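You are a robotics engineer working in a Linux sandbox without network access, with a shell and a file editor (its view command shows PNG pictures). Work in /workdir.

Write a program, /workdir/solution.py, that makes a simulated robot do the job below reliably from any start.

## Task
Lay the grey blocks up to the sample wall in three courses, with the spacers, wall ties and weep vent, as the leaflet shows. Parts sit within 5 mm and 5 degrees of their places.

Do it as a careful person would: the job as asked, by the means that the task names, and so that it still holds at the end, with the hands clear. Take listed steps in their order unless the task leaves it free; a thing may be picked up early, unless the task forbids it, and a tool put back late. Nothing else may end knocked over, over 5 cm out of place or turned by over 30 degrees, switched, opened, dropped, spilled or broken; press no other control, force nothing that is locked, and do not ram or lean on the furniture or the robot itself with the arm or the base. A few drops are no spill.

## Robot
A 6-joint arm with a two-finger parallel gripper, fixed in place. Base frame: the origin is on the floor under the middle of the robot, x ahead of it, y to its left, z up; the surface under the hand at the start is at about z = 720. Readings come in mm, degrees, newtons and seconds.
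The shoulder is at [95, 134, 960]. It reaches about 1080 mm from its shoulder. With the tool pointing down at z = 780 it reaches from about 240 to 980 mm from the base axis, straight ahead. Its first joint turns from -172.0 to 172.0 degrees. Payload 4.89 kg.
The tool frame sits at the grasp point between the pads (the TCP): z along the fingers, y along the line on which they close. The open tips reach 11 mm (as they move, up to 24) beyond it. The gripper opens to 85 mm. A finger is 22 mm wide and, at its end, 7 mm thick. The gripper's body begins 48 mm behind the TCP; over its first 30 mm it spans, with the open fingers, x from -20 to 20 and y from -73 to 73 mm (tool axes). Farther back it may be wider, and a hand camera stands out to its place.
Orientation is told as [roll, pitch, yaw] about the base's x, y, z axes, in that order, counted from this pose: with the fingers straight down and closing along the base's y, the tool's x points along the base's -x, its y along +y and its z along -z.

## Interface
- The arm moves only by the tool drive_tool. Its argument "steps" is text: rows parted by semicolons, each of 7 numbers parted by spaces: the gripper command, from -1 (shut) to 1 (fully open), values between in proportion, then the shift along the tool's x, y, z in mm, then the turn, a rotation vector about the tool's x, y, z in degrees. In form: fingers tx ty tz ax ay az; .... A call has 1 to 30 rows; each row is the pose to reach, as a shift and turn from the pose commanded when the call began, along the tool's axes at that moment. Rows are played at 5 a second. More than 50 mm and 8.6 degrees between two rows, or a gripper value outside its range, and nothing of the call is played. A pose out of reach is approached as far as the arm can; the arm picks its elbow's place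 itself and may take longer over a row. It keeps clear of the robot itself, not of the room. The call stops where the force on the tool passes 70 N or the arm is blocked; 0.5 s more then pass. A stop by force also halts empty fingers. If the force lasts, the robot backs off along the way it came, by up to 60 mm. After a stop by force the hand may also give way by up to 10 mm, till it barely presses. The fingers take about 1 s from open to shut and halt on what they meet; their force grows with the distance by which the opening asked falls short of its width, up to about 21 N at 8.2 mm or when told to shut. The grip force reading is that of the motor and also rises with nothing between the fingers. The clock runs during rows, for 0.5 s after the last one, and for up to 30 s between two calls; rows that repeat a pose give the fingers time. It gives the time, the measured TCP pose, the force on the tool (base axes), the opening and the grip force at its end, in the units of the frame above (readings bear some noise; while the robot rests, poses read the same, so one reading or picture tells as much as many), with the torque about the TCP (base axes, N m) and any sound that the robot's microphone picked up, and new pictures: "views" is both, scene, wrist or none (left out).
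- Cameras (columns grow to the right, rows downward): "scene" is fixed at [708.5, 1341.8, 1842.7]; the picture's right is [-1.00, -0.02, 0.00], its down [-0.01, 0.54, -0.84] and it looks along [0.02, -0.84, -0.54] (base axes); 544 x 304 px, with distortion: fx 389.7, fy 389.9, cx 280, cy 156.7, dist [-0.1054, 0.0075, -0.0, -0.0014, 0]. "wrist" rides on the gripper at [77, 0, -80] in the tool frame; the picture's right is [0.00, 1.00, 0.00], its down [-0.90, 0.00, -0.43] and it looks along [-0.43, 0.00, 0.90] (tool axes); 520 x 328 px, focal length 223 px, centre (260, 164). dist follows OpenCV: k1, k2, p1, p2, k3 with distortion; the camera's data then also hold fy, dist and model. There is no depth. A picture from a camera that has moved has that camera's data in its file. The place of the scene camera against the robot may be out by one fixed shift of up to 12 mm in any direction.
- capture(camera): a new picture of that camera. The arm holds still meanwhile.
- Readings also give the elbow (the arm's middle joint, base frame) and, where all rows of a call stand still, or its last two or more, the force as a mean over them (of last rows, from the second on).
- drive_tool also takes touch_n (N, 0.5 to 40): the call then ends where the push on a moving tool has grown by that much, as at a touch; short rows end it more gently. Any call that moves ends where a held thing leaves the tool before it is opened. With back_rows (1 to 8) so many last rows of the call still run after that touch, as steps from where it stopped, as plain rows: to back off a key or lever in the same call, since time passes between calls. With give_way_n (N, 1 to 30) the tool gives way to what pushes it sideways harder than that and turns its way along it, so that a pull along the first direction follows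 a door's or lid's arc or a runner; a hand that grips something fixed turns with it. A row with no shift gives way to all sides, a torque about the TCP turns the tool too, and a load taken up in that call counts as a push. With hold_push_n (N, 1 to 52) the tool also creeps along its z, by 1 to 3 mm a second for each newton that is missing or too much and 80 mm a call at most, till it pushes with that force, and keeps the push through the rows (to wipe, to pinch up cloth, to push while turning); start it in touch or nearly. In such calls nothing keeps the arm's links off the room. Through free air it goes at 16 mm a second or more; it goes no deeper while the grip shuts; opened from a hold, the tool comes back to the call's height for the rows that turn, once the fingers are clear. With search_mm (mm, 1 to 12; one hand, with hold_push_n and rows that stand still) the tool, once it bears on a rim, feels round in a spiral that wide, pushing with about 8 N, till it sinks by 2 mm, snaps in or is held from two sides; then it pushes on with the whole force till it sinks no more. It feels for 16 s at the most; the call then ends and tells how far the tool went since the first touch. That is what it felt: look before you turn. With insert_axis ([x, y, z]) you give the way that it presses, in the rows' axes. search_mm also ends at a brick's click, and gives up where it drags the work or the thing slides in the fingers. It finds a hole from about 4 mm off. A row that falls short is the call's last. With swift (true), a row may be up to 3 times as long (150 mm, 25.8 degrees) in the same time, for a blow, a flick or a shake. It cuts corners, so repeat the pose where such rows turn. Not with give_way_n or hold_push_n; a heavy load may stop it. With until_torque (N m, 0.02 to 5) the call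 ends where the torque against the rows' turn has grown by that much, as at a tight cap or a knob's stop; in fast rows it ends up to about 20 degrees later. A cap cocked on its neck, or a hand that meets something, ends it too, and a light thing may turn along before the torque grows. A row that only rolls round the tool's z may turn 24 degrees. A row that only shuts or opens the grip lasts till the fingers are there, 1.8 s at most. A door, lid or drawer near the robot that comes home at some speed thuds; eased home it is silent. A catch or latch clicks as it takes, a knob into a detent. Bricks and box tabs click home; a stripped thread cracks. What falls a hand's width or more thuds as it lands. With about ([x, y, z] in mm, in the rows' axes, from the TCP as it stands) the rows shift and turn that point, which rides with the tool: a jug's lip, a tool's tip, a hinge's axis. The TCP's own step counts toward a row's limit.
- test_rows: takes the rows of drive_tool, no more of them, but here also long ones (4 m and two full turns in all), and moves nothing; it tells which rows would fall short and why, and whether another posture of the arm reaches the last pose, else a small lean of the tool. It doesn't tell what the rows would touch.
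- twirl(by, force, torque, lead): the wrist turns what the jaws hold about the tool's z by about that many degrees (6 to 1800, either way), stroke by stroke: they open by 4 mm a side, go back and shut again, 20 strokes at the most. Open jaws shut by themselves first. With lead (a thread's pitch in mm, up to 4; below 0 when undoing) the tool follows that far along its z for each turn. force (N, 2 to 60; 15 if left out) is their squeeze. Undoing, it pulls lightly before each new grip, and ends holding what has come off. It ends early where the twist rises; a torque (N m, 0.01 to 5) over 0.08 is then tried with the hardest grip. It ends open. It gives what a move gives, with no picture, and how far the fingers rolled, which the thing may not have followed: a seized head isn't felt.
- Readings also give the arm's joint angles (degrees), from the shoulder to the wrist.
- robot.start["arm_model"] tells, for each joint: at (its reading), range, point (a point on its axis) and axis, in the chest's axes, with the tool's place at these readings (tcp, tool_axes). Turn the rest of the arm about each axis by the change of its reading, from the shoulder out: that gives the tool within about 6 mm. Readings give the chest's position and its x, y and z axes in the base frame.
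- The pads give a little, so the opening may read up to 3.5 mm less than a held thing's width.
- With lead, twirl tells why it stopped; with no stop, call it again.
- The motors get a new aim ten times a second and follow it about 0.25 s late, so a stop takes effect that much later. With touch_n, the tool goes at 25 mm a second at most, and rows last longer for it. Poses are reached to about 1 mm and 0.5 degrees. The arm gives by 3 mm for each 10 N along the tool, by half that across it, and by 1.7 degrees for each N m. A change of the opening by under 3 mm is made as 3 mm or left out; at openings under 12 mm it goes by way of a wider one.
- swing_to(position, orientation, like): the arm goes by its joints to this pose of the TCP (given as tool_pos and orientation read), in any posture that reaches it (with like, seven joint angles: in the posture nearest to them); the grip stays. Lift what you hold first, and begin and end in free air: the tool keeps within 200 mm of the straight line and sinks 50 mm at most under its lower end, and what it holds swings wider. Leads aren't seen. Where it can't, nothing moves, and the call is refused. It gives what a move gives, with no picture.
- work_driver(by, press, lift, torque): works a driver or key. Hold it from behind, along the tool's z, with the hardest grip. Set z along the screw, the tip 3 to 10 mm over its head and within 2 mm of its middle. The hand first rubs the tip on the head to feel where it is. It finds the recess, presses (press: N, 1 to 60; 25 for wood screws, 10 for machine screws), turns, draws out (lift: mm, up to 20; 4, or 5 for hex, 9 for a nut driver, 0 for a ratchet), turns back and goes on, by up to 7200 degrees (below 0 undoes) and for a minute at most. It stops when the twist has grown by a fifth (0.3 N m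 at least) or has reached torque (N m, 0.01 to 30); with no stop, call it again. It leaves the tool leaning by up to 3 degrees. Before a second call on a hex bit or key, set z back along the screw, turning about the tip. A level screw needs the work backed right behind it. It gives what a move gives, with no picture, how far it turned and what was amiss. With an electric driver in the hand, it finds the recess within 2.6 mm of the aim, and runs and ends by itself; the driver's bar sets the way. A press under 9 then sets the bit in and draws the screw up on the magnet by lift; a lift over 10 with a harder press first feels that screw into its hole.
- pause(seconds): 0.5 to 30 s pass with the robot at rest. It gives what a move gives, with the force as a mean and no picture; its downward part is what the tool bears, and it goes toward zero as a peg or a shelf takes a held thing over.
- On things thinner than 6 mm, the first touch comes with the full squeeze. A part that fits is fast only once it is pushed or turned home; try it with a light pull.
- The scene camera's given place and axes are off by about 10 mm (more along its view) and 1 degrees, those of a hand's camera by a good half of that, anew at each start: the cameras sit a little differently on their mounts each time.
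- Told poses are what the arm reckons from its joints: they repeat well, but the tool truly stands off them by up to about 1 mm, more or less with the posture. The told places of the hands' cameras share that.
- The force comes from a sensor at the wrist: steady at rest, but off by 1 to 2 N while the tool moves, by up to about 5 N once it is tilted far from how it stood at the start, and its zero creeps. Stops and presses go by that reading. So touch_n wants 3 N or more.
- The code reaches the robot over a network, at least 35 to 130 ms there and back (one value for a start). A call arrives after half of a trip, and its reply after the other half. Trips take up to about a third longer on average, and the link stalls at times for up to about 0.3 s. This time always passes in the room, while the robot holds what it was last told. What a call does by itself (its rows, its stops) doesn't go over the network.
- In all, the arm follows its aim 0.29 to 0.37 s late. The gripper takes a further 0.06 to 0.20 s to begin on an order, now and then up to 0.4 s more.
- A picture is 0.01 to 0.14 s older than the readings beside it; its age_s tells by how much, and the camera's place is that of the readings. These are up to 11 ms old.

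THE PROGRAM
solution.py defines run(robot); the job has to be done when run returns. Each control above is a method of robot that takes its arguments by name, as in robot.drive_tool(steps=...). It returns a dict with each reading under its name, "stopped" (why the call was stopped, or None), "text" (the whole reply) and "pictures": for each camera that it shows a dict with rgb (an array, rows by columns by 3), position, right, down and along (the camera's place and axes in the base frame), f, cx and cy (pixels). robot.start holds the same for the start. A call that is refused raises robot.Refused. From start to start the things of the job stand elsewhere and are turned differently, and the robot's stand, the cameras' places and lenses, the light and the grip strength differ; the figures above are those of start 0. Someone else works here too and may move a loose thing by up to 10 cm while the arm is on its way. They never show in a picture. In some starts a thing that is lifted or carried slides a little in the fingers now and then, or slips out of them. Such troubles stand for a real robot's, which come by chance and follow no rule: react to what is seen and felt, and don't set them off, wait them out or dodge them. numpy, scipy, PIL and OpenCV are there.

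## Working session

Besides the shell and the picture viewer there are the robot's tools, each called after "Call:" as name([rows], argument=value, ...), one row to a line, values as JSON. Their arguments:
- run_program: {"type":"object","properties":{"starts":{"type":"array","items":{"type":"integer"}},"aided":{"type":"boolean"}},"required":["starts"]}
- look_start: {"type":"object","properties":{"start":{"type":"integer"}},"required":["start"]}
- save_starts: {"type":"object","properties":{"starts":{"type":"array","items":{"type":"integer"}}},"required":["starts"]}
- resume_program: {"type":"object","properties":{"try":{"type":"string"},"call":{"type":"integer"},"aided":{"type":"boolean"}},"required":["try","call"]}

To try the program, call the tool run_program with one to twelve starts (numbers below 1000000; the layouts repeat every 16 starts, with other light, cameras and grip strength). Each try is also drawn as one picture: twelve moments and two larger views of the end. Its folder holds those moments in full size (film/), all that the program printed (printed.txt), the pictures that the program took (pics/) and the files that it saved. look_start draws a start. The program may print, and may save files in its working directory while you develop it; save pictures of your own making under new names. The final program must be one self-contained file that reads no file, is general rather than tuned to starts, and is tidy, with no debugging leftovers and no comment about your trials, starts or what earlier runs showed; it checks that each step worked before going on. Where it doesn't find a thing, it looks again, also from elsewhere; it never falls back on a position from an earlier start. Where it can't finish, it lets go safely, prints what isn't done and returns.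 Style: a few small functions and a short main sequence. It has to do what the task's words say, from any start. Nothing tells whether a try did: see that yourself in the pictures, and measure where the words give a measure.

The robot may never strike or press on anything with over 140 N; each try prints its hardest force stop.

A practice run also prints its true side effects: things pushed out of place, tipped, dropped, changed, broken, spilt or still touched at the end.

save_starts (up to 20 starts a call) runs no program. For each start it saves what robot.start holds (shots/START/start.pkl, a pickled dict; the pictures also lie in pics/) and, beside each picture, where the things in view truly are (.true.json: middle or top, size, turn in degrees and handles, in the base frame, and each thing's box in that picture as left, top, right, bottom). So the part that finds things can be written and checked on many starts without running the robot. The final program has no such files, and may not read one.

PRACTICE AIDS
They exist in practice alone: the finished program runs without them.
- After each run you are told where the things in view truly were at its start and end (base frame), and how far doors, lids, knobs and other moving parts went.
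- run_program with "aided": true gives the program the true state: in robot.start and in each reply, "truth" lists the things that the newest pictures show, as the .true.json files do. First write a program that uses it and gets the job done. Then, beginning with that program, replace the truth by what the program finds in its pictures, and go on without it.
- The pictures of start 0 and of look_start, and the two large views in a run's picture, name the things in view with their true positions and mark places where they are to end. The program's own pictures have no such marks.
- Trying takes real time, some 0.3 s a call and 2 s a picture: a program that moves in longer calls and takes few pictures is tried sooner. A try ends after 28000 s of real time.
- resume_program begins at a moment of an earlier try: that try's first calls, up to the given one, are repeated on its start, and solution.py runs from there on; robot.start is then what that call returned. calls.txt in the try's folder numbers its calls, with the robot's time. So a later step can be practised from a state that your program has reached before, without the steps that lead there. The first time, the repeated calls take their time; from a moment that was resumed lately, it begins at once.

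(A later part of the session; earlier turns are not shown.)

```bash
cd /workdir && cat build.sh && wc -l src/*.py && cat src/a_geom.py src/b_arm.py
```

```text
#!/bin/bash
# build.sh dev|final
cd /workdir/src
cat [a-h]_*.py > ../v/lib.py; echo 'def LOG(*a,**k): pass' >> ../v/lib.py
if [ "$1" = final ]; then cat [a-h]_*.py | grep -v '#dev$' > ../solution.py
else cat [a-h]_*.py z_dev.py > ../solution.py; fi
python3 -m py_compile ../solution.py && wc -l ../solution.py
  145 src/a_geom.py
  125 src/b_arm.py
  228 src/c_view.py
  148 src/d_things.py
   45 src/dev_phys.py
   22 src/dev_probe.py
   41 src/dev_survey.py
  131 src/e_find.py
  149 src/f_site.py
  186 src/g_plan.py
  236 src/h_act.py
   43 src/z_dev.py
 1499 total
"""Builds the block leaf of a cavity wall, step by step as the leaflet shows.

Poses are 4 x 4 matrices in the base frame, in mm. The wall's frame lies on the bench top under the
middle of the row of pegs: x runs along the wall, y towards the sample wall, z up.
"""
import copy
import heapq
import itertools
from collections import namedtuple
from functools import lru_cache

import cv2
import numpy as np
from scipy.ndimage import maximum_filter
from scipy.optimize import least_squares
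from scipy.signal import fftconvolve
from scipy.spatial.transform import Rotation

BENCH_Z = 720.0
PLATE = 8.0
BLOCK_WIDTH, BLOCK_HEIGHT, JOINT = 56.0, 57.15, 9.5
COURSE = BLOCK_HEIGHT + JOINT
PITCH = 101.6
HOLE_RADIUS, STUD, STUD_FOOT, STUD_TIP, FLANGE = 14.85, 14.0, 13.5, 10.4, 25.0
PEGS = PITCH * np.array([-1.5, -0.5, 0.5, 1.5])
BRICK_HOLES = np.array([[x, 183.8, 142.0] for x in (-156.6, -101.6, -46.6, 46.6, 101.6, 156.6)])
BRICK_HOLE_RADIUS = 17.0
BRACKETS = np.array([[-PITCH, 94.7, PLATE + BLOCK_HEIGHT], [PITCH, 94.7, PLATE + BLOCK_HEIGHT],
                     [0.0, 94.7, PLATE + BLOCK_HEIGHT + COURSE]])
TIE_LENGTH, TIE_HALF_WIDTH, TIE_HOOK, WIRE = 107.0, 16.0, 30.5, 2.4
VENT_SIZE = np.array([68.0, 7.0, 62.5])
FULL_OPEN = 85.0
UP = np.array([0.0, 0.0, 1.0])
DOWNWARD = np.diag([-1.0, 1.0, -1.0])


class Trouble(Exception):
    """A move that did not work; it may be tried again after a fresh look."""


# ---------------------------------------------------------------- geometry

def frame(rotation, position):
    T = np.eye(4)
    T[:3, :3], T[:3, 3] = rotation, position
    return T


def shift(x=0.0, y=0.0, z=0.0):
    return frame(np.eye(3), (x, y, z))


def turn(x=0.0, y=0.0, z=0.0):
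    """A turn by a rotation vector, in degrees."""
    return frame(cv2.Rodrigues(np.radians([x, y, z]).astype(float))[0], 0)


def nudges(rows):
    """Poses from rows of three shifts and a rotation vector."""
    poses = np.tile(np.eye(4), (len(rows), 1, 1))
    poses[:, :3, :3], poses[:, :3, 3] = Rotation.from_rotvec(rows[:, 3:], degrees=True).as_matrix(), rows[:, :3]
    return poses


def nudge(six):
    return nudges(np.array([six], float))[0]


def inverse(T):
    return frame(T[:3, :3].T, -T[:3, :3].T @ T[:3, 3])


def apply(T, points):
    return np.asarray(points, float) @ T[:3, :3].T + T[:3, 3]


def unit(v):
    return v / (np.linalg.norm(v, axis=-1, keepdims=True) + 1e-12)


def cross(a, b):
    return np.array([a[1] * b[2] - a[2] * b[1], a[2] * b[0] - a[0] * b[2], a[0] * b[1] - a[1] * b[0]])


def rotation_vector(T):
    return Rotation.from_matrix(T[:3, :3]).as_rotvec(degrees=True)


def gap(A, B):
    """Distance and angle between two poses."""
    return np.linalg.norm(A[:3, 3] - B[:3, 3]), np.linalg.norm(rotation_vector(inverse(A) @ B))


def heading(T):
    return np.degrees(np.arctan2(T[1, 0], T[0, 0]))


def tilt(T):
    return np.degrees(np.arccos(np.clip(abs(T[2, 2]), 0, 1)))


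def circle(count):
    angle = np.linspace(0, 2 * np.pi, count, endpoint=False)
    return np.c_[np.cos(angle), np.sin(angle), 0 * angle]


def box(x, y, z, T=np.eye(4)):
    """A box as (pose of its middle, half sizes), from its three ranges in the frame T."""
    low, high = np.array([x, y, z], float).T
    return T @ shift(*(low + high) / 2), abs(high - low) / 2


def moved(T, boxes):
    return [(T @ middle, half) for middle, half in boxes]


def corners(one_box):
    middle, half = one_box
    return apply(middle, half * np.array(list(itertools.product((-1, 1), repeat=3))))


def in_box_frames(points, boxes):
    """The points in each box's frame and the boxes' half sizes, indexed by axis, box and point."""
    middles, halves = (np.array(column, np.float32) for column in zip(*boxes))
    axes = middles[:, :3, :3].transpose(2, 0, 1)
    local = axes.reshape(-1, 3) @ np.float32(points).T
    return local.reshape(3, len(boxes), -1) - (axes * middles[:, :3, 3]).sum(2)[..., None], halves.T[..., None]


def distance_to(boxes, points):
    """Signed distance from each point to the nearest box."""
    local, half = in_box_frames(points, boxes)
    out = abs(local) - half
    return (np.sqrt((np.maximum(out, 0) ** 2).sum(0)) + np.minimum(out.max(0), 0)).min(0)


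def hidden_by(boxes, points, eye):
    """Which points have a box between them and the eye."""
    if not boxes or not len(points):
        return np.zeros(len(points), bool)
    start, half = in_box_frames(points + 3 * unit(eye - points), boxes)
    ray = in_box_frames(eye[None], boxes)[0] - start + 1e-9
    a, b = (-half - start) / ray, (half - start) / ray
    enter, leave = np.minimum(a, b).max(0), np.maximum(a, b).min(0)
    return (np.maximum(enter, 0) < np.minimum(leave, 1)).any(0)

# ---------------------------------------------------------------- the arm

NO_LOAD = np.zeros((0, 3))


def tip_reach(opening):
    """How far the fingertips stand beyond the TCP; the linkage pushes them out as they shut."""
    return np.sqrt(57.5 ** 2 - (opening / 2 - 5.7) ** 2) - 33.0


def finger_boxes(opening, margin=0.0):
    tip, inner, m = tip_reach(opening), opening / 2, margin
    return [box((-w - m, w + m), (side * (inner - m), side * (inner + thick + m)), (tip - back, tip - front + m))
            for side in (-1, 1) for w, thick, front, back in ((11, 7, 1, 40), (7, 13, 4, 45), (13, 27, 44, 90))]


@lru_cache
def hand_balls(opening):
    """Balls (x, y, z, radius) in the tool's frame that cover the fingers, the body and the camera."""
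    tip, inner = tip_reach(opening), opening / 2
    layers = [(tip - back, inner + thick, wide) for back, thick, wide in
              ((0, 7, 11), (6, 7.5, 11), (12, 9, 11), (20, 11, 11), (30, 13, 11), (38, 15, 13), (47, 30, 16))]
    layers += [(z, max(outer, inner + 33), 20) for z, outer in ((-40, 44), (-49, 54), (-58, 62), (-70, 62), (-82, 62))]
    fingers = [(x * wide, side * y, z, 0) for z, outer, wide in layers
               for side in (-1, 1) for x in (-1, 0, 1) for y in (inner, (inner + outer) / 2, outer)]
    collar = [(x, y, z, 8) for x, y, _ in 47 * circle(24) for z in (-90, -105, -120)]
    body = [(0, y, -68, 21) for y in (-20, 0, 20)] + [(0, 0, z, 44) for z in range(-125, -280, -25)]
    camera = [(x, y, z, 20) for x, z in ((77, -95), (85, -114), (55, -112)) for y in (-5, 5)]
    return np.array(fingers + collar + body + camera, float)


class Arm:
    """Kinematics and straight moves."""

    def __init__(self, robot):
        self.robot, self.reply, self.asked = robot, robot.start, FULL_OPEN
        model = robot.start["arm_model"]
        point, side = np.array(model["point"]), np.array(model["axis"][1])
        self.shoulder = point[0] + robot.start["chest position"]
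        flat = point - np.outer((point - point[0]) @ side, side)
        self.upper, self.fore = np.linalg.norm(flat[3] - flat[1]), np.linalg.norm(flat[4] - flat[3])
        self.offset = (point[5] - point[0]) @ side
        self.wrist = abs((point[6] - point[5]) @ model["axis"][5])
        self.hand = abs((model["tcp"] - point[5]) @ model["axis"][6])

    @property
    def tool(self):
        rotation = Rotation.from_euler("xyz", self.reply["orientation"], degrees=True).as_matrix()
        return frame(rotation @ DOWNWARD, self.reply["tool_pos"])

    @property
    def opening(self):
        return self.reply["opening"]

    def wrist_axes(self, position, along):
        """The wrist's centre, the axis of the elbow and the axis of the fifth joint."""
        centre = position - self.hand * along
        x, y, _ = centre - self.shoulder
        swing = np.arctan2(y, x) - np.arcsin(min(1, self.offset / np.hypot(x, y)))
        side = np.array([-np.sin(swing), np.cos(swing), 0])
        return centre, side, unit(cross(along, side))

    def roll(self, T):
        """The angle of the last joint."""
        fifth = self.wrist_axes(T[:3, 3], T[:3, 2])[2]
        return np.degrees(np.arctan2(fifth @ T[:3, 1], -fifth @ T[:3, 0]))

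    def link_balls(self, T):
        """Balls that cover the forearm and the wrist with the tool at T; None if T is out of reach."""
        centre, side, fifth = self.wrist_axes(T[:3, 3], T[:3, 2])
        fourth = centre - self.wrist * fifth
        span = fourth - self.offset * side - self.shoulder
        length, ahead = np.linalg.norm(span), cross(side, UP)
        if not 230 < length < self.upper + self.fore - 4 or span @ ahead < 60 \
                or abs(self.roll(T)) > 170 or abs(side @ T[:3, 2]) > 0.94:
            return None
        along = (self.upper ** 2 - self.fore ** 2 + length ** 2) / (2 * length)
        elbow = self.shoulder + unit(span) * along + unit(cross(span, side)) * np.sqrt(self.upper ** 2 - along ** 2)
        end = self.shoulder + span
        links = [(elbow, end, 52, 10), (elbow + 80 * side, end, 56, 10), (end - 36 * side, fourth, 50, 6),
                 (fourth - 30 * fifth, centre, 48, 5), (centre - 30 * T[:3, 2], centre, 48, 2)]
        return np.vstack([np.outer(np.arange(n) / (n - 1), (*b - a, 0)) + (*a, radius) for a, b, radius, n in links])

    def clearance(self, T, opening, obstacles, load=NO_LOAD):
        """The room round the arm, the hand and the points that it carries, with the tool at T."""
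        links = self.link_balls(T)
        if links is None:
            return -np.inf
        hand = hand_balls(opening)
        room = distance_to(obstacles, np.vstack([apply(T, load), apply(T, hand[:, :3]), links[:, :3]]))
        return (room - np.concatenate([np.zeros(len(load)), hand[:, 3], links[:, 3]])).min()

    def path(self, start, goal, step=40.0, angle=7.5):
        """A straight way that starts and ends gently, keeps level things level and the last joint in range."""
        *_, z, w = Rotation.from_matrix(goal[:3, :3] @ start[:3, :3].T).as_quat()
        yaw = 2 * np.degrees(np.arctan2(z, w))
        yaw += 360 * round((self.roll(start) - self.roll(goal) - yaw) / 360)
        swing, way = rotation_vector(turn(z=-yaw) @ goal @ inverse(start)), (goal - start)[:3, 3]
        rows = int(np.ceil(max(np.linalg.norm(way) / step, np.hypot(yaw, np.linalg.norm(swing)) / angle, 0.5)))
        marks = np.r_[(np.arange(rows) + 0.5) / rows, 1, 1]
        return [frame((turn(z=s * yaw) @ turn(*s * swing) @ start)[:3, :3], start[:3, 3] + s * way) for s in marks]

    def play(self, poses, **options):
        """Drives through the poses; gives the reason if the robot stopped short."""
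        for first in range(0, len(poses), 30):
            here, fingers = inverse(self.tool), 2 * self.asked / FULL_OPEN - 1
            steps = [here @ T for T in poses[first:first + 30]]
            rows = [" ".join(f"{v:.3f}" for v in (fingers, *T[:3, 3], *rotation_vector(T))) for T in steps]
            self.reply = self.robot.drive_tool(steps="; ".join(rows), **options)
            if self.reply["stopped"]:
                return self.reply["stopped"]
        return None

    def move(self, goal, **options):
        return self.play(self.path(self.tool, goal), **options)

    def set_fingers(self, opening):
        self.asked = float(np.clip(opening, 0, FULL_OPEN))
        self.play([self.tool] * 2)

    def is_holding(self):
        self.set_fingers(0)
        return self.opening > 2
```

```bash
cd /workdir && cat src/c_view.py src/d_things.py
```

```text
# ---------------------------------------------------------------- pictures

class View:
    """A picture of the hand's camera; `mount` corrects the camera's told pose."""

    def __init__(self, picture, tool, opening, mount):
        self.shot, self.tool, self.fields = (picture, tool, opening), tool, {}
        self.told = frame(np.c_[picture["right"], picture["down"], picture["along"]], picture["position"])
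        self.camera = self.told @ nudge(mount)
        self.eye = self.camera[:3, 3]
        self.focal, self.centre = picture["f"], np.array([picture["cx"], picture["cy"]]) - 0.5
        fingers = np.zeros(picture["rgb"].shape[:2], np.uint8)
        for finger in moved(tool, finger_boxes(opening)):
            cv2.fillConvexPoly(fingers, cv2.convexHull(self.project(corners(finger)).astype(np.int32)), 1)
        self.rgb = picture["rgb"].astype(np.float32)
        self.rgb[fingers > 0] = np.nan

    def project(self, points):
        local = apply(inverse(self.camera), points)
        return local[..., :2] / np.maximum(local[..., 2:], 1) * self.focal + self.centre

    def colours(self, points):
        return sample(self.rgb, self.project(points))

    def field(self, finder, blur):
        if (finder, blur) not in self.fields:
            self.fields[finder, blur] = smoothed(self.field(finder, 0), blur) if blur else finder(self.rgb)
        return self.fields[finder, blur]

    def rectified(self, grid, blockers):
        """The picture on a grid of points; NaN where they are hidden or seen too flat."""
        coarse = grid[::4, ::4]
        hidden = hidden_by(blockers, coarse.reshape(-1, 3), self.eye).reshape(coarse.shape[:2])
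        hidden |= unit(self.eye - coarse)[..., 2] < 0.5
        colours = self.colours(grid)
        colours[cv2.resize(hidden.astype(np.float32), grid.shape[1::-1]) > 0.2] = np.nan
        return colours


def sample(image, pixels):
    """The image's values at an array of (column, row) places; NaN outside."""
    flat = pixels.reshape(-1, 2).astype(np.float32)
    rows = np.resize(flat, (len(flat) // 1024 + 1, 1024, 2))
    values = cv2.remap(image, rows, None, cv2.INTER_LINEAR, borderValue=(np.nan,) * 4)
    return values.reshape(-1, *image.shape[2:])[:len(flat)].reshape(*pixels.shape[:-1], *image.shape[2:])


def smoothed(image, blur):
    """A blurred image that keeps its NaN to themselves."""
    known = cv2.GaussianBlur(np.isfinite(image).astype(np.float32), (0, 0), blur)
    return cv2.GaussianBlur(np.nan_to_num(image), (0, 0), blur) / np.maximum(known, 1e-3) + 0 * image


def mean_of(values, axis=0, prior=1e-6):
    """The mean of what is not NaN; `prior` counts as that many more zeros."""
    return np.nansum(values, axis) / (np.isfinite(values).sum(axis) + prior)


def peaks(score, size, least):
    """Indices of the local maxima, best first."""
    found = np.argwhere((score == maximum_filter(score, size)) & (score > least))
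    return sorted(map(tuple, found), key=lambda index: -score[index])


def slopes(image):
    """How steep an image is, and which way, as unit vectors with twice the angle."""
    dx, dy = cv2.Sobel(image, -1, 1, 0) / 8, cv2.Sobel(image, -1, 0, 1) / 8
    size = np.sqrt((dx * dx + dy * dy).sum(2)) + 1e-3
    return size, np.dstack([(dx * dx - dy * dy).sum(2), 2 * (dx * dy).sum(2)]) / size[..., None] ** 2


def edge_field(rgb):
    """Edges as such vectors; a clear edge has length 1 in any light."""
    size, way = slopes(smoothed(rgb, 0.7))
    return way * (size / (cv2.dilate(np.nan_to_num(size), np.ones((5, 5))) + 1 + 0.015 * rgb.mean(2)))[..., None]


def crest_field(rgb):
    """Sharp edges alone, without the soft shading that is seen from near by."""
    size, way = slopes(smoothed(16 * np.sqrt(rgb + 10), 0.6))
    crest = np.maximum(size - smoothed(size, 1.5), 0)
    return way * (crest / (crest + 0.5 + 0.1 * size))[..., None]


def redness(rgb):
    return np.clip((np.log((rgb[..., 0] + 10) / (rgb[..., 1] + 10)) - 0.4) / 0.3, 0, 1)


def red_field(rgb):
    """The outlines of red things alone."""
    return crest_field(np.dstack([20 * redness(smoothed(rgb, 0.5))] * 2))


@lru_cache
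def wire_field(width=0.8):
    """A finder of lines of that width that are brighter and bluer than both their sides."""
    def finder(rgb):
        shine = smoothed(np.log(rgb[..., 2] + 15), width)
        dx, dy, dxx, dyy, dxy = (cv2.Sobel(shine, -1, a, b) / 4 * (width / 0.8) ** (a + b)
                                 for a, b in ((1, 0), (0, 1), (2, 0), (0, 2), (1, 1)))
        field = np.dstack([dyy - dxx, -2 * dxy])
        size = np.linalg.norm(field, axis=2) + 1e-6
        ridge = np.maximum(np.minimum(size, -dxx - dyy) - 0.5 * np.hypot(dx, dy), 0)
        return field * (ridge / (ridge + 0.04) / size)[..., None]
    return finder


def doubled(tangents):
    """What the edge field shows where an edge runs along these tangents."""
    x, y = tangents[..., 0], tangents[..., 1]
    return np.stack([y * y - x * x, -2 * x * y], -1)


def level_grid(T, x, y, z, step):
    """A grid of points on a level plane of the frame T."""
    xs, ys = np.meshgrid(np.arange(x[0], x[1], step), np.arange(y[0], y[1], step))
    return apply(T, np.stack([xs, ys, np.full(xs.shape, z)], -1))


# ---------------------------------------------------------------- finding shapes by their edges
# An edge sample is a row of: point, tangent, the normals of the two faces that meet there, and how far
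# the edge is seen beside the point (the two sides of a wire).

def segment(a, b, face_a=UP, face_b=UP, spacing=6.0, beside=0.0):
    a, b = np.array(a, float), np.array(b, float)
    count = max(1, round(np.linalg.norm(b - a) / spacing))
    points = a + np.outer((np.arange(count) + 0.5) / count, b - a)
    return np.hstack([points, np.tile(np.r_[unit(b - a), face_a, face_b, beside], (count, 1))])


def wire(a, b, sides=(0.0,), spacing=6.0):
    return np.vstack([segment(a, b, 0 * UP, 0 * UP, spacing, beside) for beside in sides])


def ring(middle, radius, count=24, face=UP, outer=False):
    out, face = circle(count), np.tile(face, (count, 1))
    return np.c_[middle + radius * out, np.cross(UP, out), face, out if outer else face, np.zeros(count)]


def rectangle(x, y, z, spacing=6.0):
    points = [(x[0], y[0], z), (x[1], y[0], z), (x[1], y[1], z), (x[0], y[1], z)]
    return np.vstack([segment(a, b, spacing=spacing) for a, b in zip(points, points[1:] + points[:1])])


def outline(one_box, spacing=6.0):
    """All twelve edges of a box."""
    middle, half = one_box
    return np.vstack([segment(*apply(middle, half * (i * b + j * c + [-a, a])), middle[:3, :3] @ b * i,
                              middle[:3, :3] @ c * j, spacing)
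                      for a, b, c in (np.roll(np.eye(3), k, 0) for k in range(3)) for i in (-1, 1) for j in (-1, 1)])


def visible(view, edges, T, blockers):
    """The edge samples that face the camera and have nothing before them."""
    points = apply(T, edges[:, :3])
    to_eye = unit(view.eye - points) @ T[:3, :3]
    facing = np.maximum((to_eye * edges[:, 6:9]).sum(1), (to_eye * edges[:, 9:12]).sum(1)) > 0.1
    facing |= ~edges[:, 6:9].any(1)
    facing &= abs((to_eye * edges[:, 3:6]).sum(1)) < 0.95
    return edges[facing & ~hidden_by(blockers, points, view.eye)]


def evidence(view, edges, poses, finder=edge_field, blur=0):
    """How well the picture shows each edge sample (columns) at each of the poses (rows); NaN if unseen."""
    local = (inverse(view.camera) @ poses).astype(np.float32)
    edges, rotations = edges.astype(np.float32), local[:, :3, :3].transpose(0, 2, 1)
    points, tangents = edges[:, :3] @ rotations + local[:, None, :3, 3], edges[:, 3:6] @ rotations
    depth = np.maximum(points[..., 2:], 1)
    rays = points[..., :2] / depth
    along = unit(tangents[..., :2] - rays * tangents[..., 2:])
    rays += along[..., ::-1] * np.float32([1, -1]) * edges[:, 12:] / depth
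    return (sample(view.field(finder, blur), rays * view.focal + view.centre) * doubled(along)).sum(-1)


def quality(views, edges, T, blockers=(), finder=edge_field):
    """How clearly the edges are there, from 0 to about 0.8."""
    values = [evidence(view, visible(view, edges, T, blockers), T[None], finder)[0] for view in views]
    return mean_of(np.concatenate(values), prior=0.05 * len(edges))


def climb(seen, T, spread, pivot, blurs, reach=1.0, caution=0.0):
    """(score, pose) that fits best near T. `seen` lists (view, edges, finder), `spread` is the doubt in the six
    freedoms of the pivot, `reach` how many spreads wide the search starts and `caution` the price of straying."""
    def poses(steps):
        return T @ pivot @ nudges(steps * spread) @ inverse(pivot)

    def shown(steps, blur):
        return np.hstack([evidence(view, edges, poses(steps), finder, blur) for view, edges, finder in seen])

    def score(steps, blur):
        return np.nan_to_num(shown(steps, blur), nan=0.1).sum(1) / count - caution * (steps ** 2).sum(1)
    random, freedoms = np.random.default_rng(0), np.count_nonzero(spread)
    mean, scatter = np.zeros((1, 6)), reach * np.diag(np.sign(spread))
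    count = np.isfinite(shown(mean, 0)).sum() + 5
    for blur in np.repeat(blurs, 2 + freedoms // 2):
        steps = mean + random.standard_normal((30 * freedoms, 6)) @ scatter
        best = steps[np.argsort(-score(steps, blur))[:5 * freedoms]]
        scatter = np.linalg.qr(np.vstack([(best - mean) * np.sqrt(0.9 / len(best)), 0.3 * scatter]), "r")
        mean = best.mean(0, keepdims=True)
    return score(mean, 0)[0], poses(mean)[0]


def refine(views, edges, T, spread, blockers=(), pivot=np.eye(4), blurs=(3, 1.5, 0), finder=edge_field):
    return climb([(view, visible(view, edges, T, blockers), finder) for view in views], T, spread, pivot, blurs)[1]


def correlate(field, edges, step, yaws):
    """For each place of a level edge field: how well a flat outline fits there, and at which heading."""
    field = np.nan_to_num(field) @ np.complex64([1, -1j])
    reach = int(np.linalg.norm(edges[:, :2], axis=1).max() / step) + 2
    scores = []
    for yaw in yaws:
        kernel, T = np.zeros((2 * reach + 1,) * 2, np.complex64), turn(z=yaw)
        columns, rows = np.rint(reach - apply(T, edges[:, :3])[:, :2] / step).astype(int).T
        np.add.at(kernel, (rows, columns), doubled(apply(T, edges[:, 3:6])) @ [1, 1j] / len(edges))
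        scores.append(fftconvolve(field, kernel, "same").real)
    return np.max(scores, 0), np.array(yaws)[np.argmax(scores, 0)]


def spot(views, edges, area, yaws, count, blockers=(), step=2.5, finder=edge_field):
    """Likely poses, in an area (frame, x range, y range), of a thing with this flat outline on its top."""
    T, x, y = area
    grid = level_grid(T, x, y, np.median(edges[:, 2]), step)
    field = mean_of([finder(view.rectified(grid, blockers)) for view in views], prior=0.3)
    score, yaw = correlate(smoothed(field.astype(np.float32), 1), edges, step, yaws)
    return [T @ shift(x[0] + step * column, y[0] + step * row) @ turn(z=yaw[row, column])
            for row, column in peaks(score, 15, 0.05)[:count]]


# ---------------------------------------------------------------- the things of the job

Grip = namedtuple("Grip", "pose width cost")


class Kind:
    """A sort of part. `turns` leave it the same, `entry` is how deep it goes into its place, `drop` how far
    it may be let sink there, `touch` the push that shows it is down, and `rests` how it may be set on the bench,
    best first.     `sliding` and `slipping` are the doubts in its pose on the bench and in the tool's frame, `plain` is the
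    least quality of a true fit from near by, and `slants` are grips that can only slide it."""

    def __init__(self, name, boxes, edges, grips, turns, entry, drop=0, touch=4, rests=(np.eye(4),),
                 sliding=(3, 3, 0, 0, 0, 2), slipping=(3, 0.4, 3, 0.4, 4, 0.4), plain=0.3, slants=()):
        self.name, self.boxes, self.edges, self.grips, self.turns = name, boxes, edges, grips, turns
        self.entry, self.drop, self.touch, self.rests = entry, drop, touch, rests
        self.sliding, self.slipping, self.plain, self.slants = sliding, slipping, plain, slants
        self.points = np.vstack([np.vstack([corners(one), outline(one, 25)[:, :3]]) for one in boxes])
        self.middle = shift(*self.points.mean(0))


class Part:
    def __init__(self, kind, pose):
        self.kind, self.pose = kind, pose

    @property
    def boxes(self):
        return moved(self.pose, self.kind.boxes)

    @property
    def points(self):
        return apply(self.pose, self.kind.points)


def grip(anchor, width, depth, pitch=0, cost=0.0):
    """The fingers close along the anchor's y, with their tips that far beyond it."""
    return Grip(anchor @ turn(y=pitch) @ frame(DOWNWARD, 0) @ shift(z=depth - tip_reach(width)),
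                width, cost + abs(pitch) / 5)


def slant(x, pitch, roll, flip):
    """A leaning grip on a block: one pad bears on its far top edge, the other fingertip on its near side."""
    far, beyond = np.copysign(0.5, roll), 12 + 11 * abs(np.sin(np.radians(pitch)))
    width = (BLOCK_WIDTH + beyond * abs(np.sin(np.radians(roll)))) / np.cos(np.radians(roll))
    anchor = shift(x, far * BLOCK_WIDTH, BLOCK_HEIGHT) @ turn(x=roll) @ shift(0, -far * width, -beyond)
    return Grip(grip(anchor, width, 0, pitch).pose @ flip, width, 4 + abs(pitch) / 10 + abs(roll) / 5)


def about_z(step):
    return [turn(z=yaw) for yaw in range(0, 360, step)]


def block_kind(name, holes):
    x, y, chamfer = (np.ptp(holes) + PITCH - JOINT) / 2, BLOCK_WIDTH / 2, BLOCK_HEIGHT - 0.9
    edges = [rectangle((-x, x), (-y, y), chamfer)] + [ring((hole, 0, chamfer), HOLE_RADIUS) for hole in holes]
    grips = [grip(shift(z=42) @ half, BLOCK_WIDTH, 20, pitch) for half in about_z(180) for pitch in range(-40, 41, 10)]
    slants = [slant(end * (x - 17), pitch, roll, flip) for end in (-1, -0.5, 0, 0.5, 1) for flip in about_z(180)
              for pitch in range(-30, 31, 15) for roll in range(-30, 31, 10) if end * pitch > -10]
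    return Kind(name, [box((-x, x), (-y, y), (0, BLOCK_HEIGHT))], np.vstack(edges), grips, about_z(180), STUD,
                touch=4 + 0.1 * x, slants=slants)


def spacer_kind():
    top = 2 * STUD + JOINT
    edges = [ring((0, 0, STUD), FLANGE, 36, -UP, True), ring((0, 0, top - STUD), FLANGE, 36, UP, True),
             ring((0, 0, 0), STUD_TIP, 16, -UP), ring((0, 0, top), STUD_TIP, 16),
             ring((0, 0, STUD), STUD_FOOT, 16, -UP), ring((0, 0, top - STUD), STUD_FOOT, 16)]
    boxes = [box((-23, 23), (-12, 12), (STUD, top - STUD), turn(z=yaw)) for yaw in (0, 60, 120)]
    grips = [grip(shift(z=top / 2) @ yaw, 2 * FLANGE, 7 - abs(pitch) / 15, pitch)
             for yaw in about_z(20) for pitch in (0, -22, 22, -44, 44)]
    return Kind("spacer", boxes + [box((-11, 11), (-11, 11), (0, top))], np.vstack(edges), grips, about_z(45), STUD, 8,
                sliding=(3, 3, 0, 0, 0, 0), slipping=(3, 0.4, 3, 1, 4, 0), plain=0.2)


TIE_MIDDLE = shift(-TIE_LENGTH / 2)


def tie_wires():
    """The tie lies along x, with its knees at the origin and its hooks down."""
    x, y, z = -TIE_LENGTH, TIE_HALF_WIDTH, -TIE_HOOK
    bends = [(0, y, z), (0, y, 0), (x, y, 0), (x, -y, 0), (0, -y, 0), (0, -y, z)]
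    return list(zip(bends, bends[1:]))


def tie_kind():
    boxes = [box(*zip(np.minimum(a, b) - WIRE, np.maximum(a, b) + WIRE)) for a, b in tie_wires()]
    edges = np.vstack([wire(a, b, (-WIRE, WIRE), 4) for a, b in tie_wires()])
    backs = {44: 0, 52: 1, 36: 1, 26: 3, 12: 6, 66: 6, 80: 6, 92: 6}
    grips = [grip(shift(-back) @ turn(x=roll) @ turn(z=yaw), 2 * (TIE_HALF_WIDTH + WIRE), depth, pitch,
                  cost + (11 - depth) / 2 + yaw / 60 + abs(roll) / 3)
             for back, cost in backs.items() for yaw in (0, 180) for pitch in range(-45, 46, 15)
             for depth, roll in ((11, 0), (7, 0), (11, -15), (11, 15))]
    grips += [grip(shift(-back, side * TIE_HALF_WIDTH) @ turn(x=roll) @ half, 2 * WIRE, 7, cost=15 + backs[back])
              for back in (44, 80) for side in (-1, 1) for roll in range(0, 360, 15) for half in about_z(180)]
    rests = [turn(y=-15.5) @ turn(x=roll) for roll in (0, 25, -25)] + [turn(x=90), turn(x=-90)]
    return Kind("tie", boxes, edges, grips, about_z(360), TIE_HOOK + WIRE, 7, rests=rests,
                slipping=(3, 0.4, 3, 2, 4, 0.4), plain=0.27)


def vent_kind():
    """The vent stands along x, its grille towards -x."""
    x, y, z = VENT_SIZE
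    body = box((-x / 2, x / 2), (-y / 2, y / 2), (0, z))
    grips = [grip(shift(z=z) @ half, y, depth, cost=12 - depth) for half in about_z(180) for depth in (12, 3.5)]
    return Kind("vent", [body], outline(body, 3), grips, about_z(360), BLOCK_HEIGHT, 10,
                slipping=(1.5, 0.4, 0.7, 0.4, 0.5, 0.4))


FULL, HALF = block_kind("block", (-PITCH / 2, PITCH / 2)), block_kind("half block", (0,))
SPACER, TIE, VENT = spacer_kind(), tie_kind(), vent_kind()


def leaflet_steps():
    """The parts and their places in the wall's frame, in the leaflet's order."""
    def blocks(course, *places):
        return [(kind, shift(x, 0, PLATE + course * COURSE)) for kind, x in places]

    def spacers(course):
        return [(SPACER, shift(x, 0, PLATE + course * COURSE + BLOCK_HEIGHT - STUD)) for x in PEGS]

    def ties(brackets):
        return [(TIE, shift(*hole + WIRE * UP) @ turn(z=90)) for hole in brackets]
    pair = (FULL, -PITCH), (FULL, PITCH)
    return (blocks(0, *pair) + [(VENT, shift(0, 6, PLATE) @ turn(z=90))] + spacers(0) + ties(BRACKETS[:2])
            + blocks(1, (FULL, 0), (HALF, PEGS[0]), (HALF, PEGS[3])) + spacers(1) + ties(BRACKETS[2:])
            + blocks(2, *pair))


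STEPS = leaflet_steps()
BENCH = (-553, 553), (-225, 422)
TALL_BOXES = [box((-198.5, 198.5), (113, 138), (0, 147)), box((-198.5, 198.5), (138, 230), (0, 142)),  # sample wall
              box((-240, 240), (254, 425), (0, 102)), box((-256, 256), (236, 460), (102, 125)),  # leaflet's stand
              box((-228, 228), (0, 120), (0, 300), shift(0, 236, 125) @ turn(x=-24))]  # leaflet
ROOM_BOXES = (TALL_BOXES + [box(*BENCH, (-40, 0)), box((-212, 212), (-36, 232), (0, PLATE)),
                            box((645, 1200), (-195, 500), (-700, 1200)), box((570, 700), (174, 500), (-20, 1200))]
              + [box((x - 11, x + 11), (-11, 11), (0, PLATE + STUD)) for x in PEGS]
              + [box((x - 26, x + 26), (86, 113), (z - 4, z)) for x, _, z in BRACKETS])
WALL_TOP = np.vstack([ring(hole, BRICK_HOLE_RADIUS) for hole in BRICK_HOLES]
                     + [rectangle((-198.5, 198.5), (113, 138), 147, 12)])
WALL_EDGES = np.vstack([WALL_TOP] + [ring((x, 0, PLATE + STUD), STUD_TIP, 16) for x in PEGS]
                       + [ring(hole + (x, 0, 0), 4.5, 8) for hole in BRACKETS for x in (-TIE_HALF_WIDTH, TIE_HALF_WIDTH)])
RAILS = [((-100, 100), (39.5, 63.5)), ((-100, 100), (-60.5, -44))]
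RACK_BOXES = ([box(x, y, (0, 32.5)) for x, y in RAILS]
              + [box((-154, 100), (-65, 68), (0, 4)), box((-145, -122), (-28, 28), (0, 16))])
RACK_EDGES = np.vstack([rectangle(x, y, 32.5) for x, y in RAILS]
                       + [ring((x + side, 51.4, 32.5), 4.5, 8) for x in (-69.8, 0, 69.8) for side in (-16, 16)])
VENT_IN_RACK = shift(-133.6, 1, 4.5) @ turn(z=90)
```

```bash
cd /workdir && cat src/e_find.py src/f_site.py
```

```text
# ---------------------------------------------------------------- finding the things in pictures

LEVEL = (3, 3, 0, 0, 0, 3)
CLEAR, LIKELY = 0.5, 0.35


def best_fits(views, edges, guesses, spread, blockers=()):
    """(quality, pose) for each guess, best first."""
    poses = [refine(views, edges, T, spread, blockers) for T in guesses]
    return sorted(((quality(views, edges, T, blockers), T) for T in poses), key=lambda fit: -fit[0])


def overlaps(part, others, depth=5.0):
    core = np.array([middle[:3, 3] for middle, _ in part.boxes])
    return any(distance_to(other.boxes, np.vstack([part.points, core])).min() < -depth for other in others)


def spot_wall(view):
    """(quality, rough pose) of the sample wall in one picture."""
    area = shift(*view.eye[:2], BENCH_Z), (-700, 700), (-700, 700)
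    guesses = spot([view], WALL_TOP, area, range(0, 360, 3), 6, step=4)
    return max(best_fits([view], WALL_TOP, guesses, (5, 5, 8, 0, 0, 2)), key=lambda fit: fit[0], default=(0, None))


def find_blocks(views, area, blockers, known):
    found = []
    for kind in (FULL, HALF):
        guesses = spot(views, kind.edges, area, range(0, 180, 4), 12, blockers)
        for grade, T in best_fits(views, kind.edges, guesses, LEVEL, blockers):
            if grade > CLEAR and not overlaps(Part(kind, T), known + found):
                found.append(Part(kind, T))
    return found


def find_spacers(views, area, blockers, known, floor=0.0):
    """Upright ones, and those that lie on the rim of their flange."""
    middle, found = shift(z=STUD + JOINT / 2), []
    grid = level_grid(*area, floor + 20, 4)
    red = smoothed(mean_of([redness(view.rectified(grid, blockers)) for view in views], prior=0.3), 2.5)
    for index in peaks(red, 9, 0.45):
        place = shift(*grid[index] - 20 * UP)
        fits = best_fits(views, SPACER.edges, [place], (3, 3, 0, 0, 0, 0), blockers)
        if fits[0][0] < CLEAR - 0.1:
            lying = [place @ yaw @ shift(z=height) @ turn(y=lean) @ inverse(middle)
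                     for lean, height in ((44, 20.5), (90, FLANGE)) for yaw in about_z(45)]
            fits += best_fits(views, SPACER.edges, [place] + lying, (3, 3, 3, 10, 10, 0), blockers)
        grade, T = max(fits, key=lambda fit: fit[0])
        if grade > LIKELY - 0.1 and not overlaps(Part(SPACER, T), known + found):
            found.append(Part(SPACER, T))
    return found


TIE_LEG = wire((-TIE_LENGTH / 2, 0, 0), (TIE_LENGTH / 2, 0, 0))
TIE_LINES = np.vstack([wire(a, b, spacing=spacing) for (a, b), spacing in zip(tie_wires(), (8, 5, 2, 5, 8))])


def tie_grade(views, T, blockers):
    return (quality(views, TIE_LINES, T, blockers, wire_field()) + quality(views, TIE.edges, T, blockers)) / 2


def tie_on_leg(views, leg, blockers, floor):
    """(quality, pose) of the tie that has one of its legs there, with its loop towards the leg's -x."""
    poses = np.array([leg @ turn(x=roll) @ shift(TIE_LENGTH / 2 + along, side * TIE_HALF_WIDTH)
                      for along in (-12, -6, 0, 6, 12) for roll in range(0, 360, 10) for side in (-1, 1)])
    score = mean_of(np.hstack([evidence(view, TIE_LINES, poses, wire_field(), 1.5) for view in views]), 1)
    lowest = (poses[:, 2, :3] @ TIE_LINES[:, :3].T + poses[:, 2, 3:]).min(1)
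    score += 0.01 * poses[:, 2, 2] - 0.003 * np.maximum(floor - lowest, 0)
    T = refine(views, TIE_LINES, poses[score.argmax()], (4, 2, 3, 6, 3, 2), blockers, TIE_MIDDLE, (1.5, 0), wire_field())
    return tie_grade(views, T, blockers), T


def find_ties(views, area, blockers, known, wanted, heights=(10, 22, 34)):
    floor, found = area[0][2, 3], []
    legs = [T @ shift(z=z) for z in heights
            for T in spot(views, TIE_LEG + z * np.eye(13)[2], area, range(0, 180, 5), 20, blockers, finder=wire_field())]
    for leg in sorted(legs, key=lambda T: -quality(views, TIE_LEG, T, blockers, wire_field()))[:40]:
        if len(found) >= wanted:
            break
        if any(distance_to(part.boxes, apply(leg, TIE_LEG[:, :3])).mean() < 10 for part in known + found):
            continue
        leg = refine(views, TIE_LEG, leg, (8, 3, 8, 0, 10, 3), blockers, blurs=(1.5, 0), finder=wire_field())
        grade, T = max((tie_on_leg(views, leg @ half, blockers, floor) for half in about_z(180)), key=lambda fit: fit[0])
        tie = Part(TIE, T)
        DEBUG.append((round(grade, 2), T))  #dev
        if grade > 0.42 and tie.points[:, 2].min() > floor - 12 \
                and all(distance_to(part.boxes, tie.points).mean() > 10 for part in known + found):
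            found.append(tie)
    return found


def find_rack(views, area, blockers):
    return best_fits(views, RACK_EDGES, spot(views, RACK_EDGES, area, range(0, 360, 4), 3, blockers), LEVEL, blockers)[0][1]


def find_vent(views, area, blockers, rack):
    grade, T = best_fits(views, VENT.edges, [rack @ VENT_IN_RACK], (2, 2, 2, 0, 0, 2), blockers)[0]
    return [Part(VENT, T)] if grade > LIKELY else []


WALL_MIDDLE = shift(0, 120, 100)


def sighting(view, wall):
    """(quality, points of the sample wall, their pixels) in one picture."""
    T = refine([view], WALL_EDGES, wall, (8, 8, 8, 0, 0, 1), moved(wall, TALL_BOXES), WALL_MIDDLE, (6, 3, 1.5))
    T = refine([view], WALL_EDGES, T, (1.5, 1.5, 2, 0.5, 0.5, 0.5), moved(T, TALL_BOXES), WALL_MIDDLE, (1.5, 0, 0))
    edges = visible(view, WALL_EDGES, T, moved(T, TALL_BOXES))
    points = edges[evidence(view, edges, T[None])[0] > 0.4, :3]
    return quality([view], WALL_EDGES, T, moved(T, TALL_BOXES)), points, view.project(apply(T, points))


def calibrate(views, wall):
    """The wall's pose and the correction of the camera's mount, from views of the wall from several sides."""
    def placed(x):
        return wall @ shift(*x[6:9]) @ turn(z=x[9])

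    def misfit(x):
        errors = [view.project(apply(view.camera @ inverse(view.told @ nudge(x[:6])) @ placed(x), points)) - pixels
                  for view, _, points, pixels in seen]
        return np.r_[np.vstack(errors).ravel(), x[:3] / 10, x[3:6]]
    x = np.zeros(10)
    for _ in range(2):
        seen = [(view, *sighting(view, placed(x))) for view in (View(*old.shot, x[:6]) for old in views)]
        seen = [entry for entry in seen if entry[1] > 0.4]
        if len(seen) < 4:
            raise Trouble("the sample wall is not seen clearly")
        x = least_squares(misfit, x, loss="soft_l1", f_scale=0.4).x
    return placed(x), x[:6]
DEBUG=[]  #dev


# ---------------------------------------------------------------- moving about and looking

# A viewpoint is a target in the wall's frame and the bearing, lean and distance from which it is seen.
WALL_VIEWS = [((0, 110, 100), 90, 10, 330), ((-40, 100, 100), 20, 25, 260), ((0, 60, 100), -40, 0, 240),
              ((0, 90, 100), 90, 40, 300), ((0, 100, 100), 90, 5, 220), ((40, 100, 100), 160, 25, 260),
              ((0, 40, 100), 230, 0, 240)]
BENCH_VIEWS = [((-350, -80, 0), 180, 15, 400), ((-380, 150, 0), 170, 28, 430), ((-370, 230, 0), 110, 30, 430),
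               ((-380, 60, 0), 100, 25, 420), ((-80, -70, 0), 90, 10, 400), ((150, -70, 0), 90, 10, 400),
               ((400, 80, 0), 100, 25, 380), ((380, 280, 0), 90, 20, 380), ((400, 170, 0), 0, 22, 380),
               ((380, -60, 0), 20, 20, 380)]
LOOKING_DOWN = frame([[0, 1, 0], [1, 0, 0], [0, 0, -1]], 0)
HEADROOM = box(*BENCH, (0, BLOCK_HEIGHT))


class Site:
    """The robot and what it knows of the bench. The pose of `held` is in the tool's frame;
    `tried` lists the tool's poses of all grips so far, and `spared` boxes near which nothing may be left."""

    def __init__(self, robot):
        self.robot, self.arm, self.mount = robot, Arm(robot), np.zeros(6)
        self.camera = inverse(self.arm.tool) @ self.view(robot.start).told
        self.wall, self.rack, self.loose, self.laid, self.held, self.surveyed = None, [], [], [], None, False
        self.tried, self.spared = [], []

    def view(self, reply):
        return View(reply["pictures"]["wrist"], self.arm.tool, self.arm.opening, self.mount)

    def snap(self):
        return self.view(self.robot.capture(camera="wrist"))

    def wanted(self, kind):
        """How many parts of a kind are still to be laid."""
        return sum(other is kind for other, _ in STEPS[len(self.laid):])

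    def obstacles(self, but=None):
        parts = [part for part in self.loose + self.laid if part is not but]
        return moved(self.wall, ROOM_BOXES) + self.rack + boxes_of(parts)

    def airspace(self):
        """The obstacles, and the layer over the bench in which anything may lie."""
        return self.obstacles() + moved(self.wall, [HEADROOM])

    def go(self, *stops, **options):
        """Drives straight from stop to stop; it is trouble if anything ends the move."""
        legs = zip((self.arm.tool, *stops), stops)
        stopped = self.arm.play([T for a, b in legs for T in self.arm.path(a, b)], **options)
        if stopped:
            raise Trouble(stopped)


def boxes_of(parts):
    return [one for part in parts for one in part.boxes]


def waypoints(site, T):
    """Poses above T and drawn back from it, towards the robot or the front of the bench."""
    inwards, front = unit((site.arm.shoulder - T[:3, 3]) * [1, 1, 0]), -site.wall[:3, 1]
    rises = {max(0, site.wall[2, 3] + height - T[2, 3]) for height in (0, 160, 230, 300)}
    backs = 0 * front, 60 * inwards, 200 * inwards, 100 * front, 300 * front, 100 * (front - site.wall[:3, 0])
    return [shift(*back + rise * UP) @ T for rise in rises for back in backs]


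def travel(site, goal):
    """Goes through free air by the shortest way that leaves room, over anything that may lie on the bench."""
    arm, start, obstacles = site.arm, site.arm.tool, site.airspace()

    def room(T):
        return arm.clearance(T, round(arm.asked), obstacles, site.held.points if site.held else NO_LOAD)

    def risk(a, b):
        total = 0
        for T in arm.path(a, b, step=15, angle=5):
            if (free := room(T)) < least:
                return np.inf
            total += max(0, 20 - free) ** 2 / 4
        return total
    least = min(room(start), room(goal), 4) - 3
    stops = [start, goal] + [T for end in (start, goal) for T in waypoints(site, end) if room(T) > 4]
    queue, reached = [(0, 0, True, (0,))], set()
    while queue and queue[0][0] < np.inf:
        _, cost, checked, way = heapq.heappop(queue)
        here = stops[way[-1]]
        if way[-1] in reached:
            continue
        if not checked:
            cost += risk(stops[way[-2]], here)
            heapq.heappush(queue, (cost + gap(here, goal)[0], cost, True, way))
        elif here is goal:
            return site.go(*[stops[index] for index in way[1:]])
        else:
            reached.add(way[-1])
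            for index, T in enumerate(stops):
                more = cost + 40 + gap(here, T)[0]
                heapq.heappush(queue, (more + gap(T, goal)[0], more, False, way + (index,)))
    raise Trouble("there is no clear way for the arm")


def look(site, viewpoints):
    """Pictures from as near to the viewpoints as there is room for."""
    views, obstacles = [], site.airspace()
    changes = sorted(itertools.product(range(-60, 61, 15), range(-20, 31, 10)), key=lambda c: abs(c[0]) / 15 + abs(c[1]) / 10)
    for target, bearing, lean, distance in viewpoints:
        poses = (site.wall @ shift(*target) @ turn(z=bearing + more) @ turn(y=-lean - steeper) @ LOOKING_DOWN
                 @ shift(z=-distance) @ inverse(site.camera) for more, steeper in changes)
        T = next((T for T in poses if site.arm.clearance(T, FULL_OPEN, obstacles) > 15), None)
        if T is not None:
            travel(site, T)
            views.append(site.snap())
    return views


def look_at(site, part):
    target = apply(inverse(site.wall), part.points.mean(0))
    return look(site, [(target, bearing, 25, 210) for bearing in (10, 90, 170)])


def find_wall(site):
    """Finds the sample wall from high up, then measures it and the camera's mount from near by."""
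    home = site.arm.tool
    for swing in (0, -45, 45, -90, 90):
        site.go(shift(*home[:2, 3], 1230) @ turn(z=swing) @ turn(y=-12) @ frame(DOWNWARD, 0))
        grade, site.wall = spot_wall(site.snap())
        if grade < CLEAR:
            continue
        grade, site.wall = spot_wall(*look(site, [((0, 60, 100), 90, 15, 420)]))
        if grade > CLEAR:
            site.wall, site.mount = calibrate(look(site, WALL_VIEWS), site.wall)
            return
    raise Trouble("the sample wall is not to be seen")


def survey(site, swing=0):
    """Finds the rack and all loose parts anew; `swing` turns the bearings for another look."""
    site.arm.asked = FULL_OPEN
    views = look(site, [(target, bearing + swing, *rest) for target, bearing, *rest in BENCH_VIEWS])
    area, laid = (site.wall, (-590, 590), (-260, 440)), site.laid
    blockers = moved(site.wall, TALL_BOXES) + boxes_of(laid)
    rack = find_rack(views, area, blockers)
    site.rack = moved(rack, RACK_BOXES)
    found = find_blocks(views, area, blockers, laid)
    blockers += boxes_of(found)
    found += find_spacers(views, area, blockers, laid + found)
    found += find_ties(views, area, blockers, laid + found, site.wanted(TIE))
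    if site.wanted(VENT):
        found += find_vent(views, area, blockers + site.rack, rack)
    site.loose, site.surveyed = found, True
    LOG(site, "survey", views=views)  #dev
```

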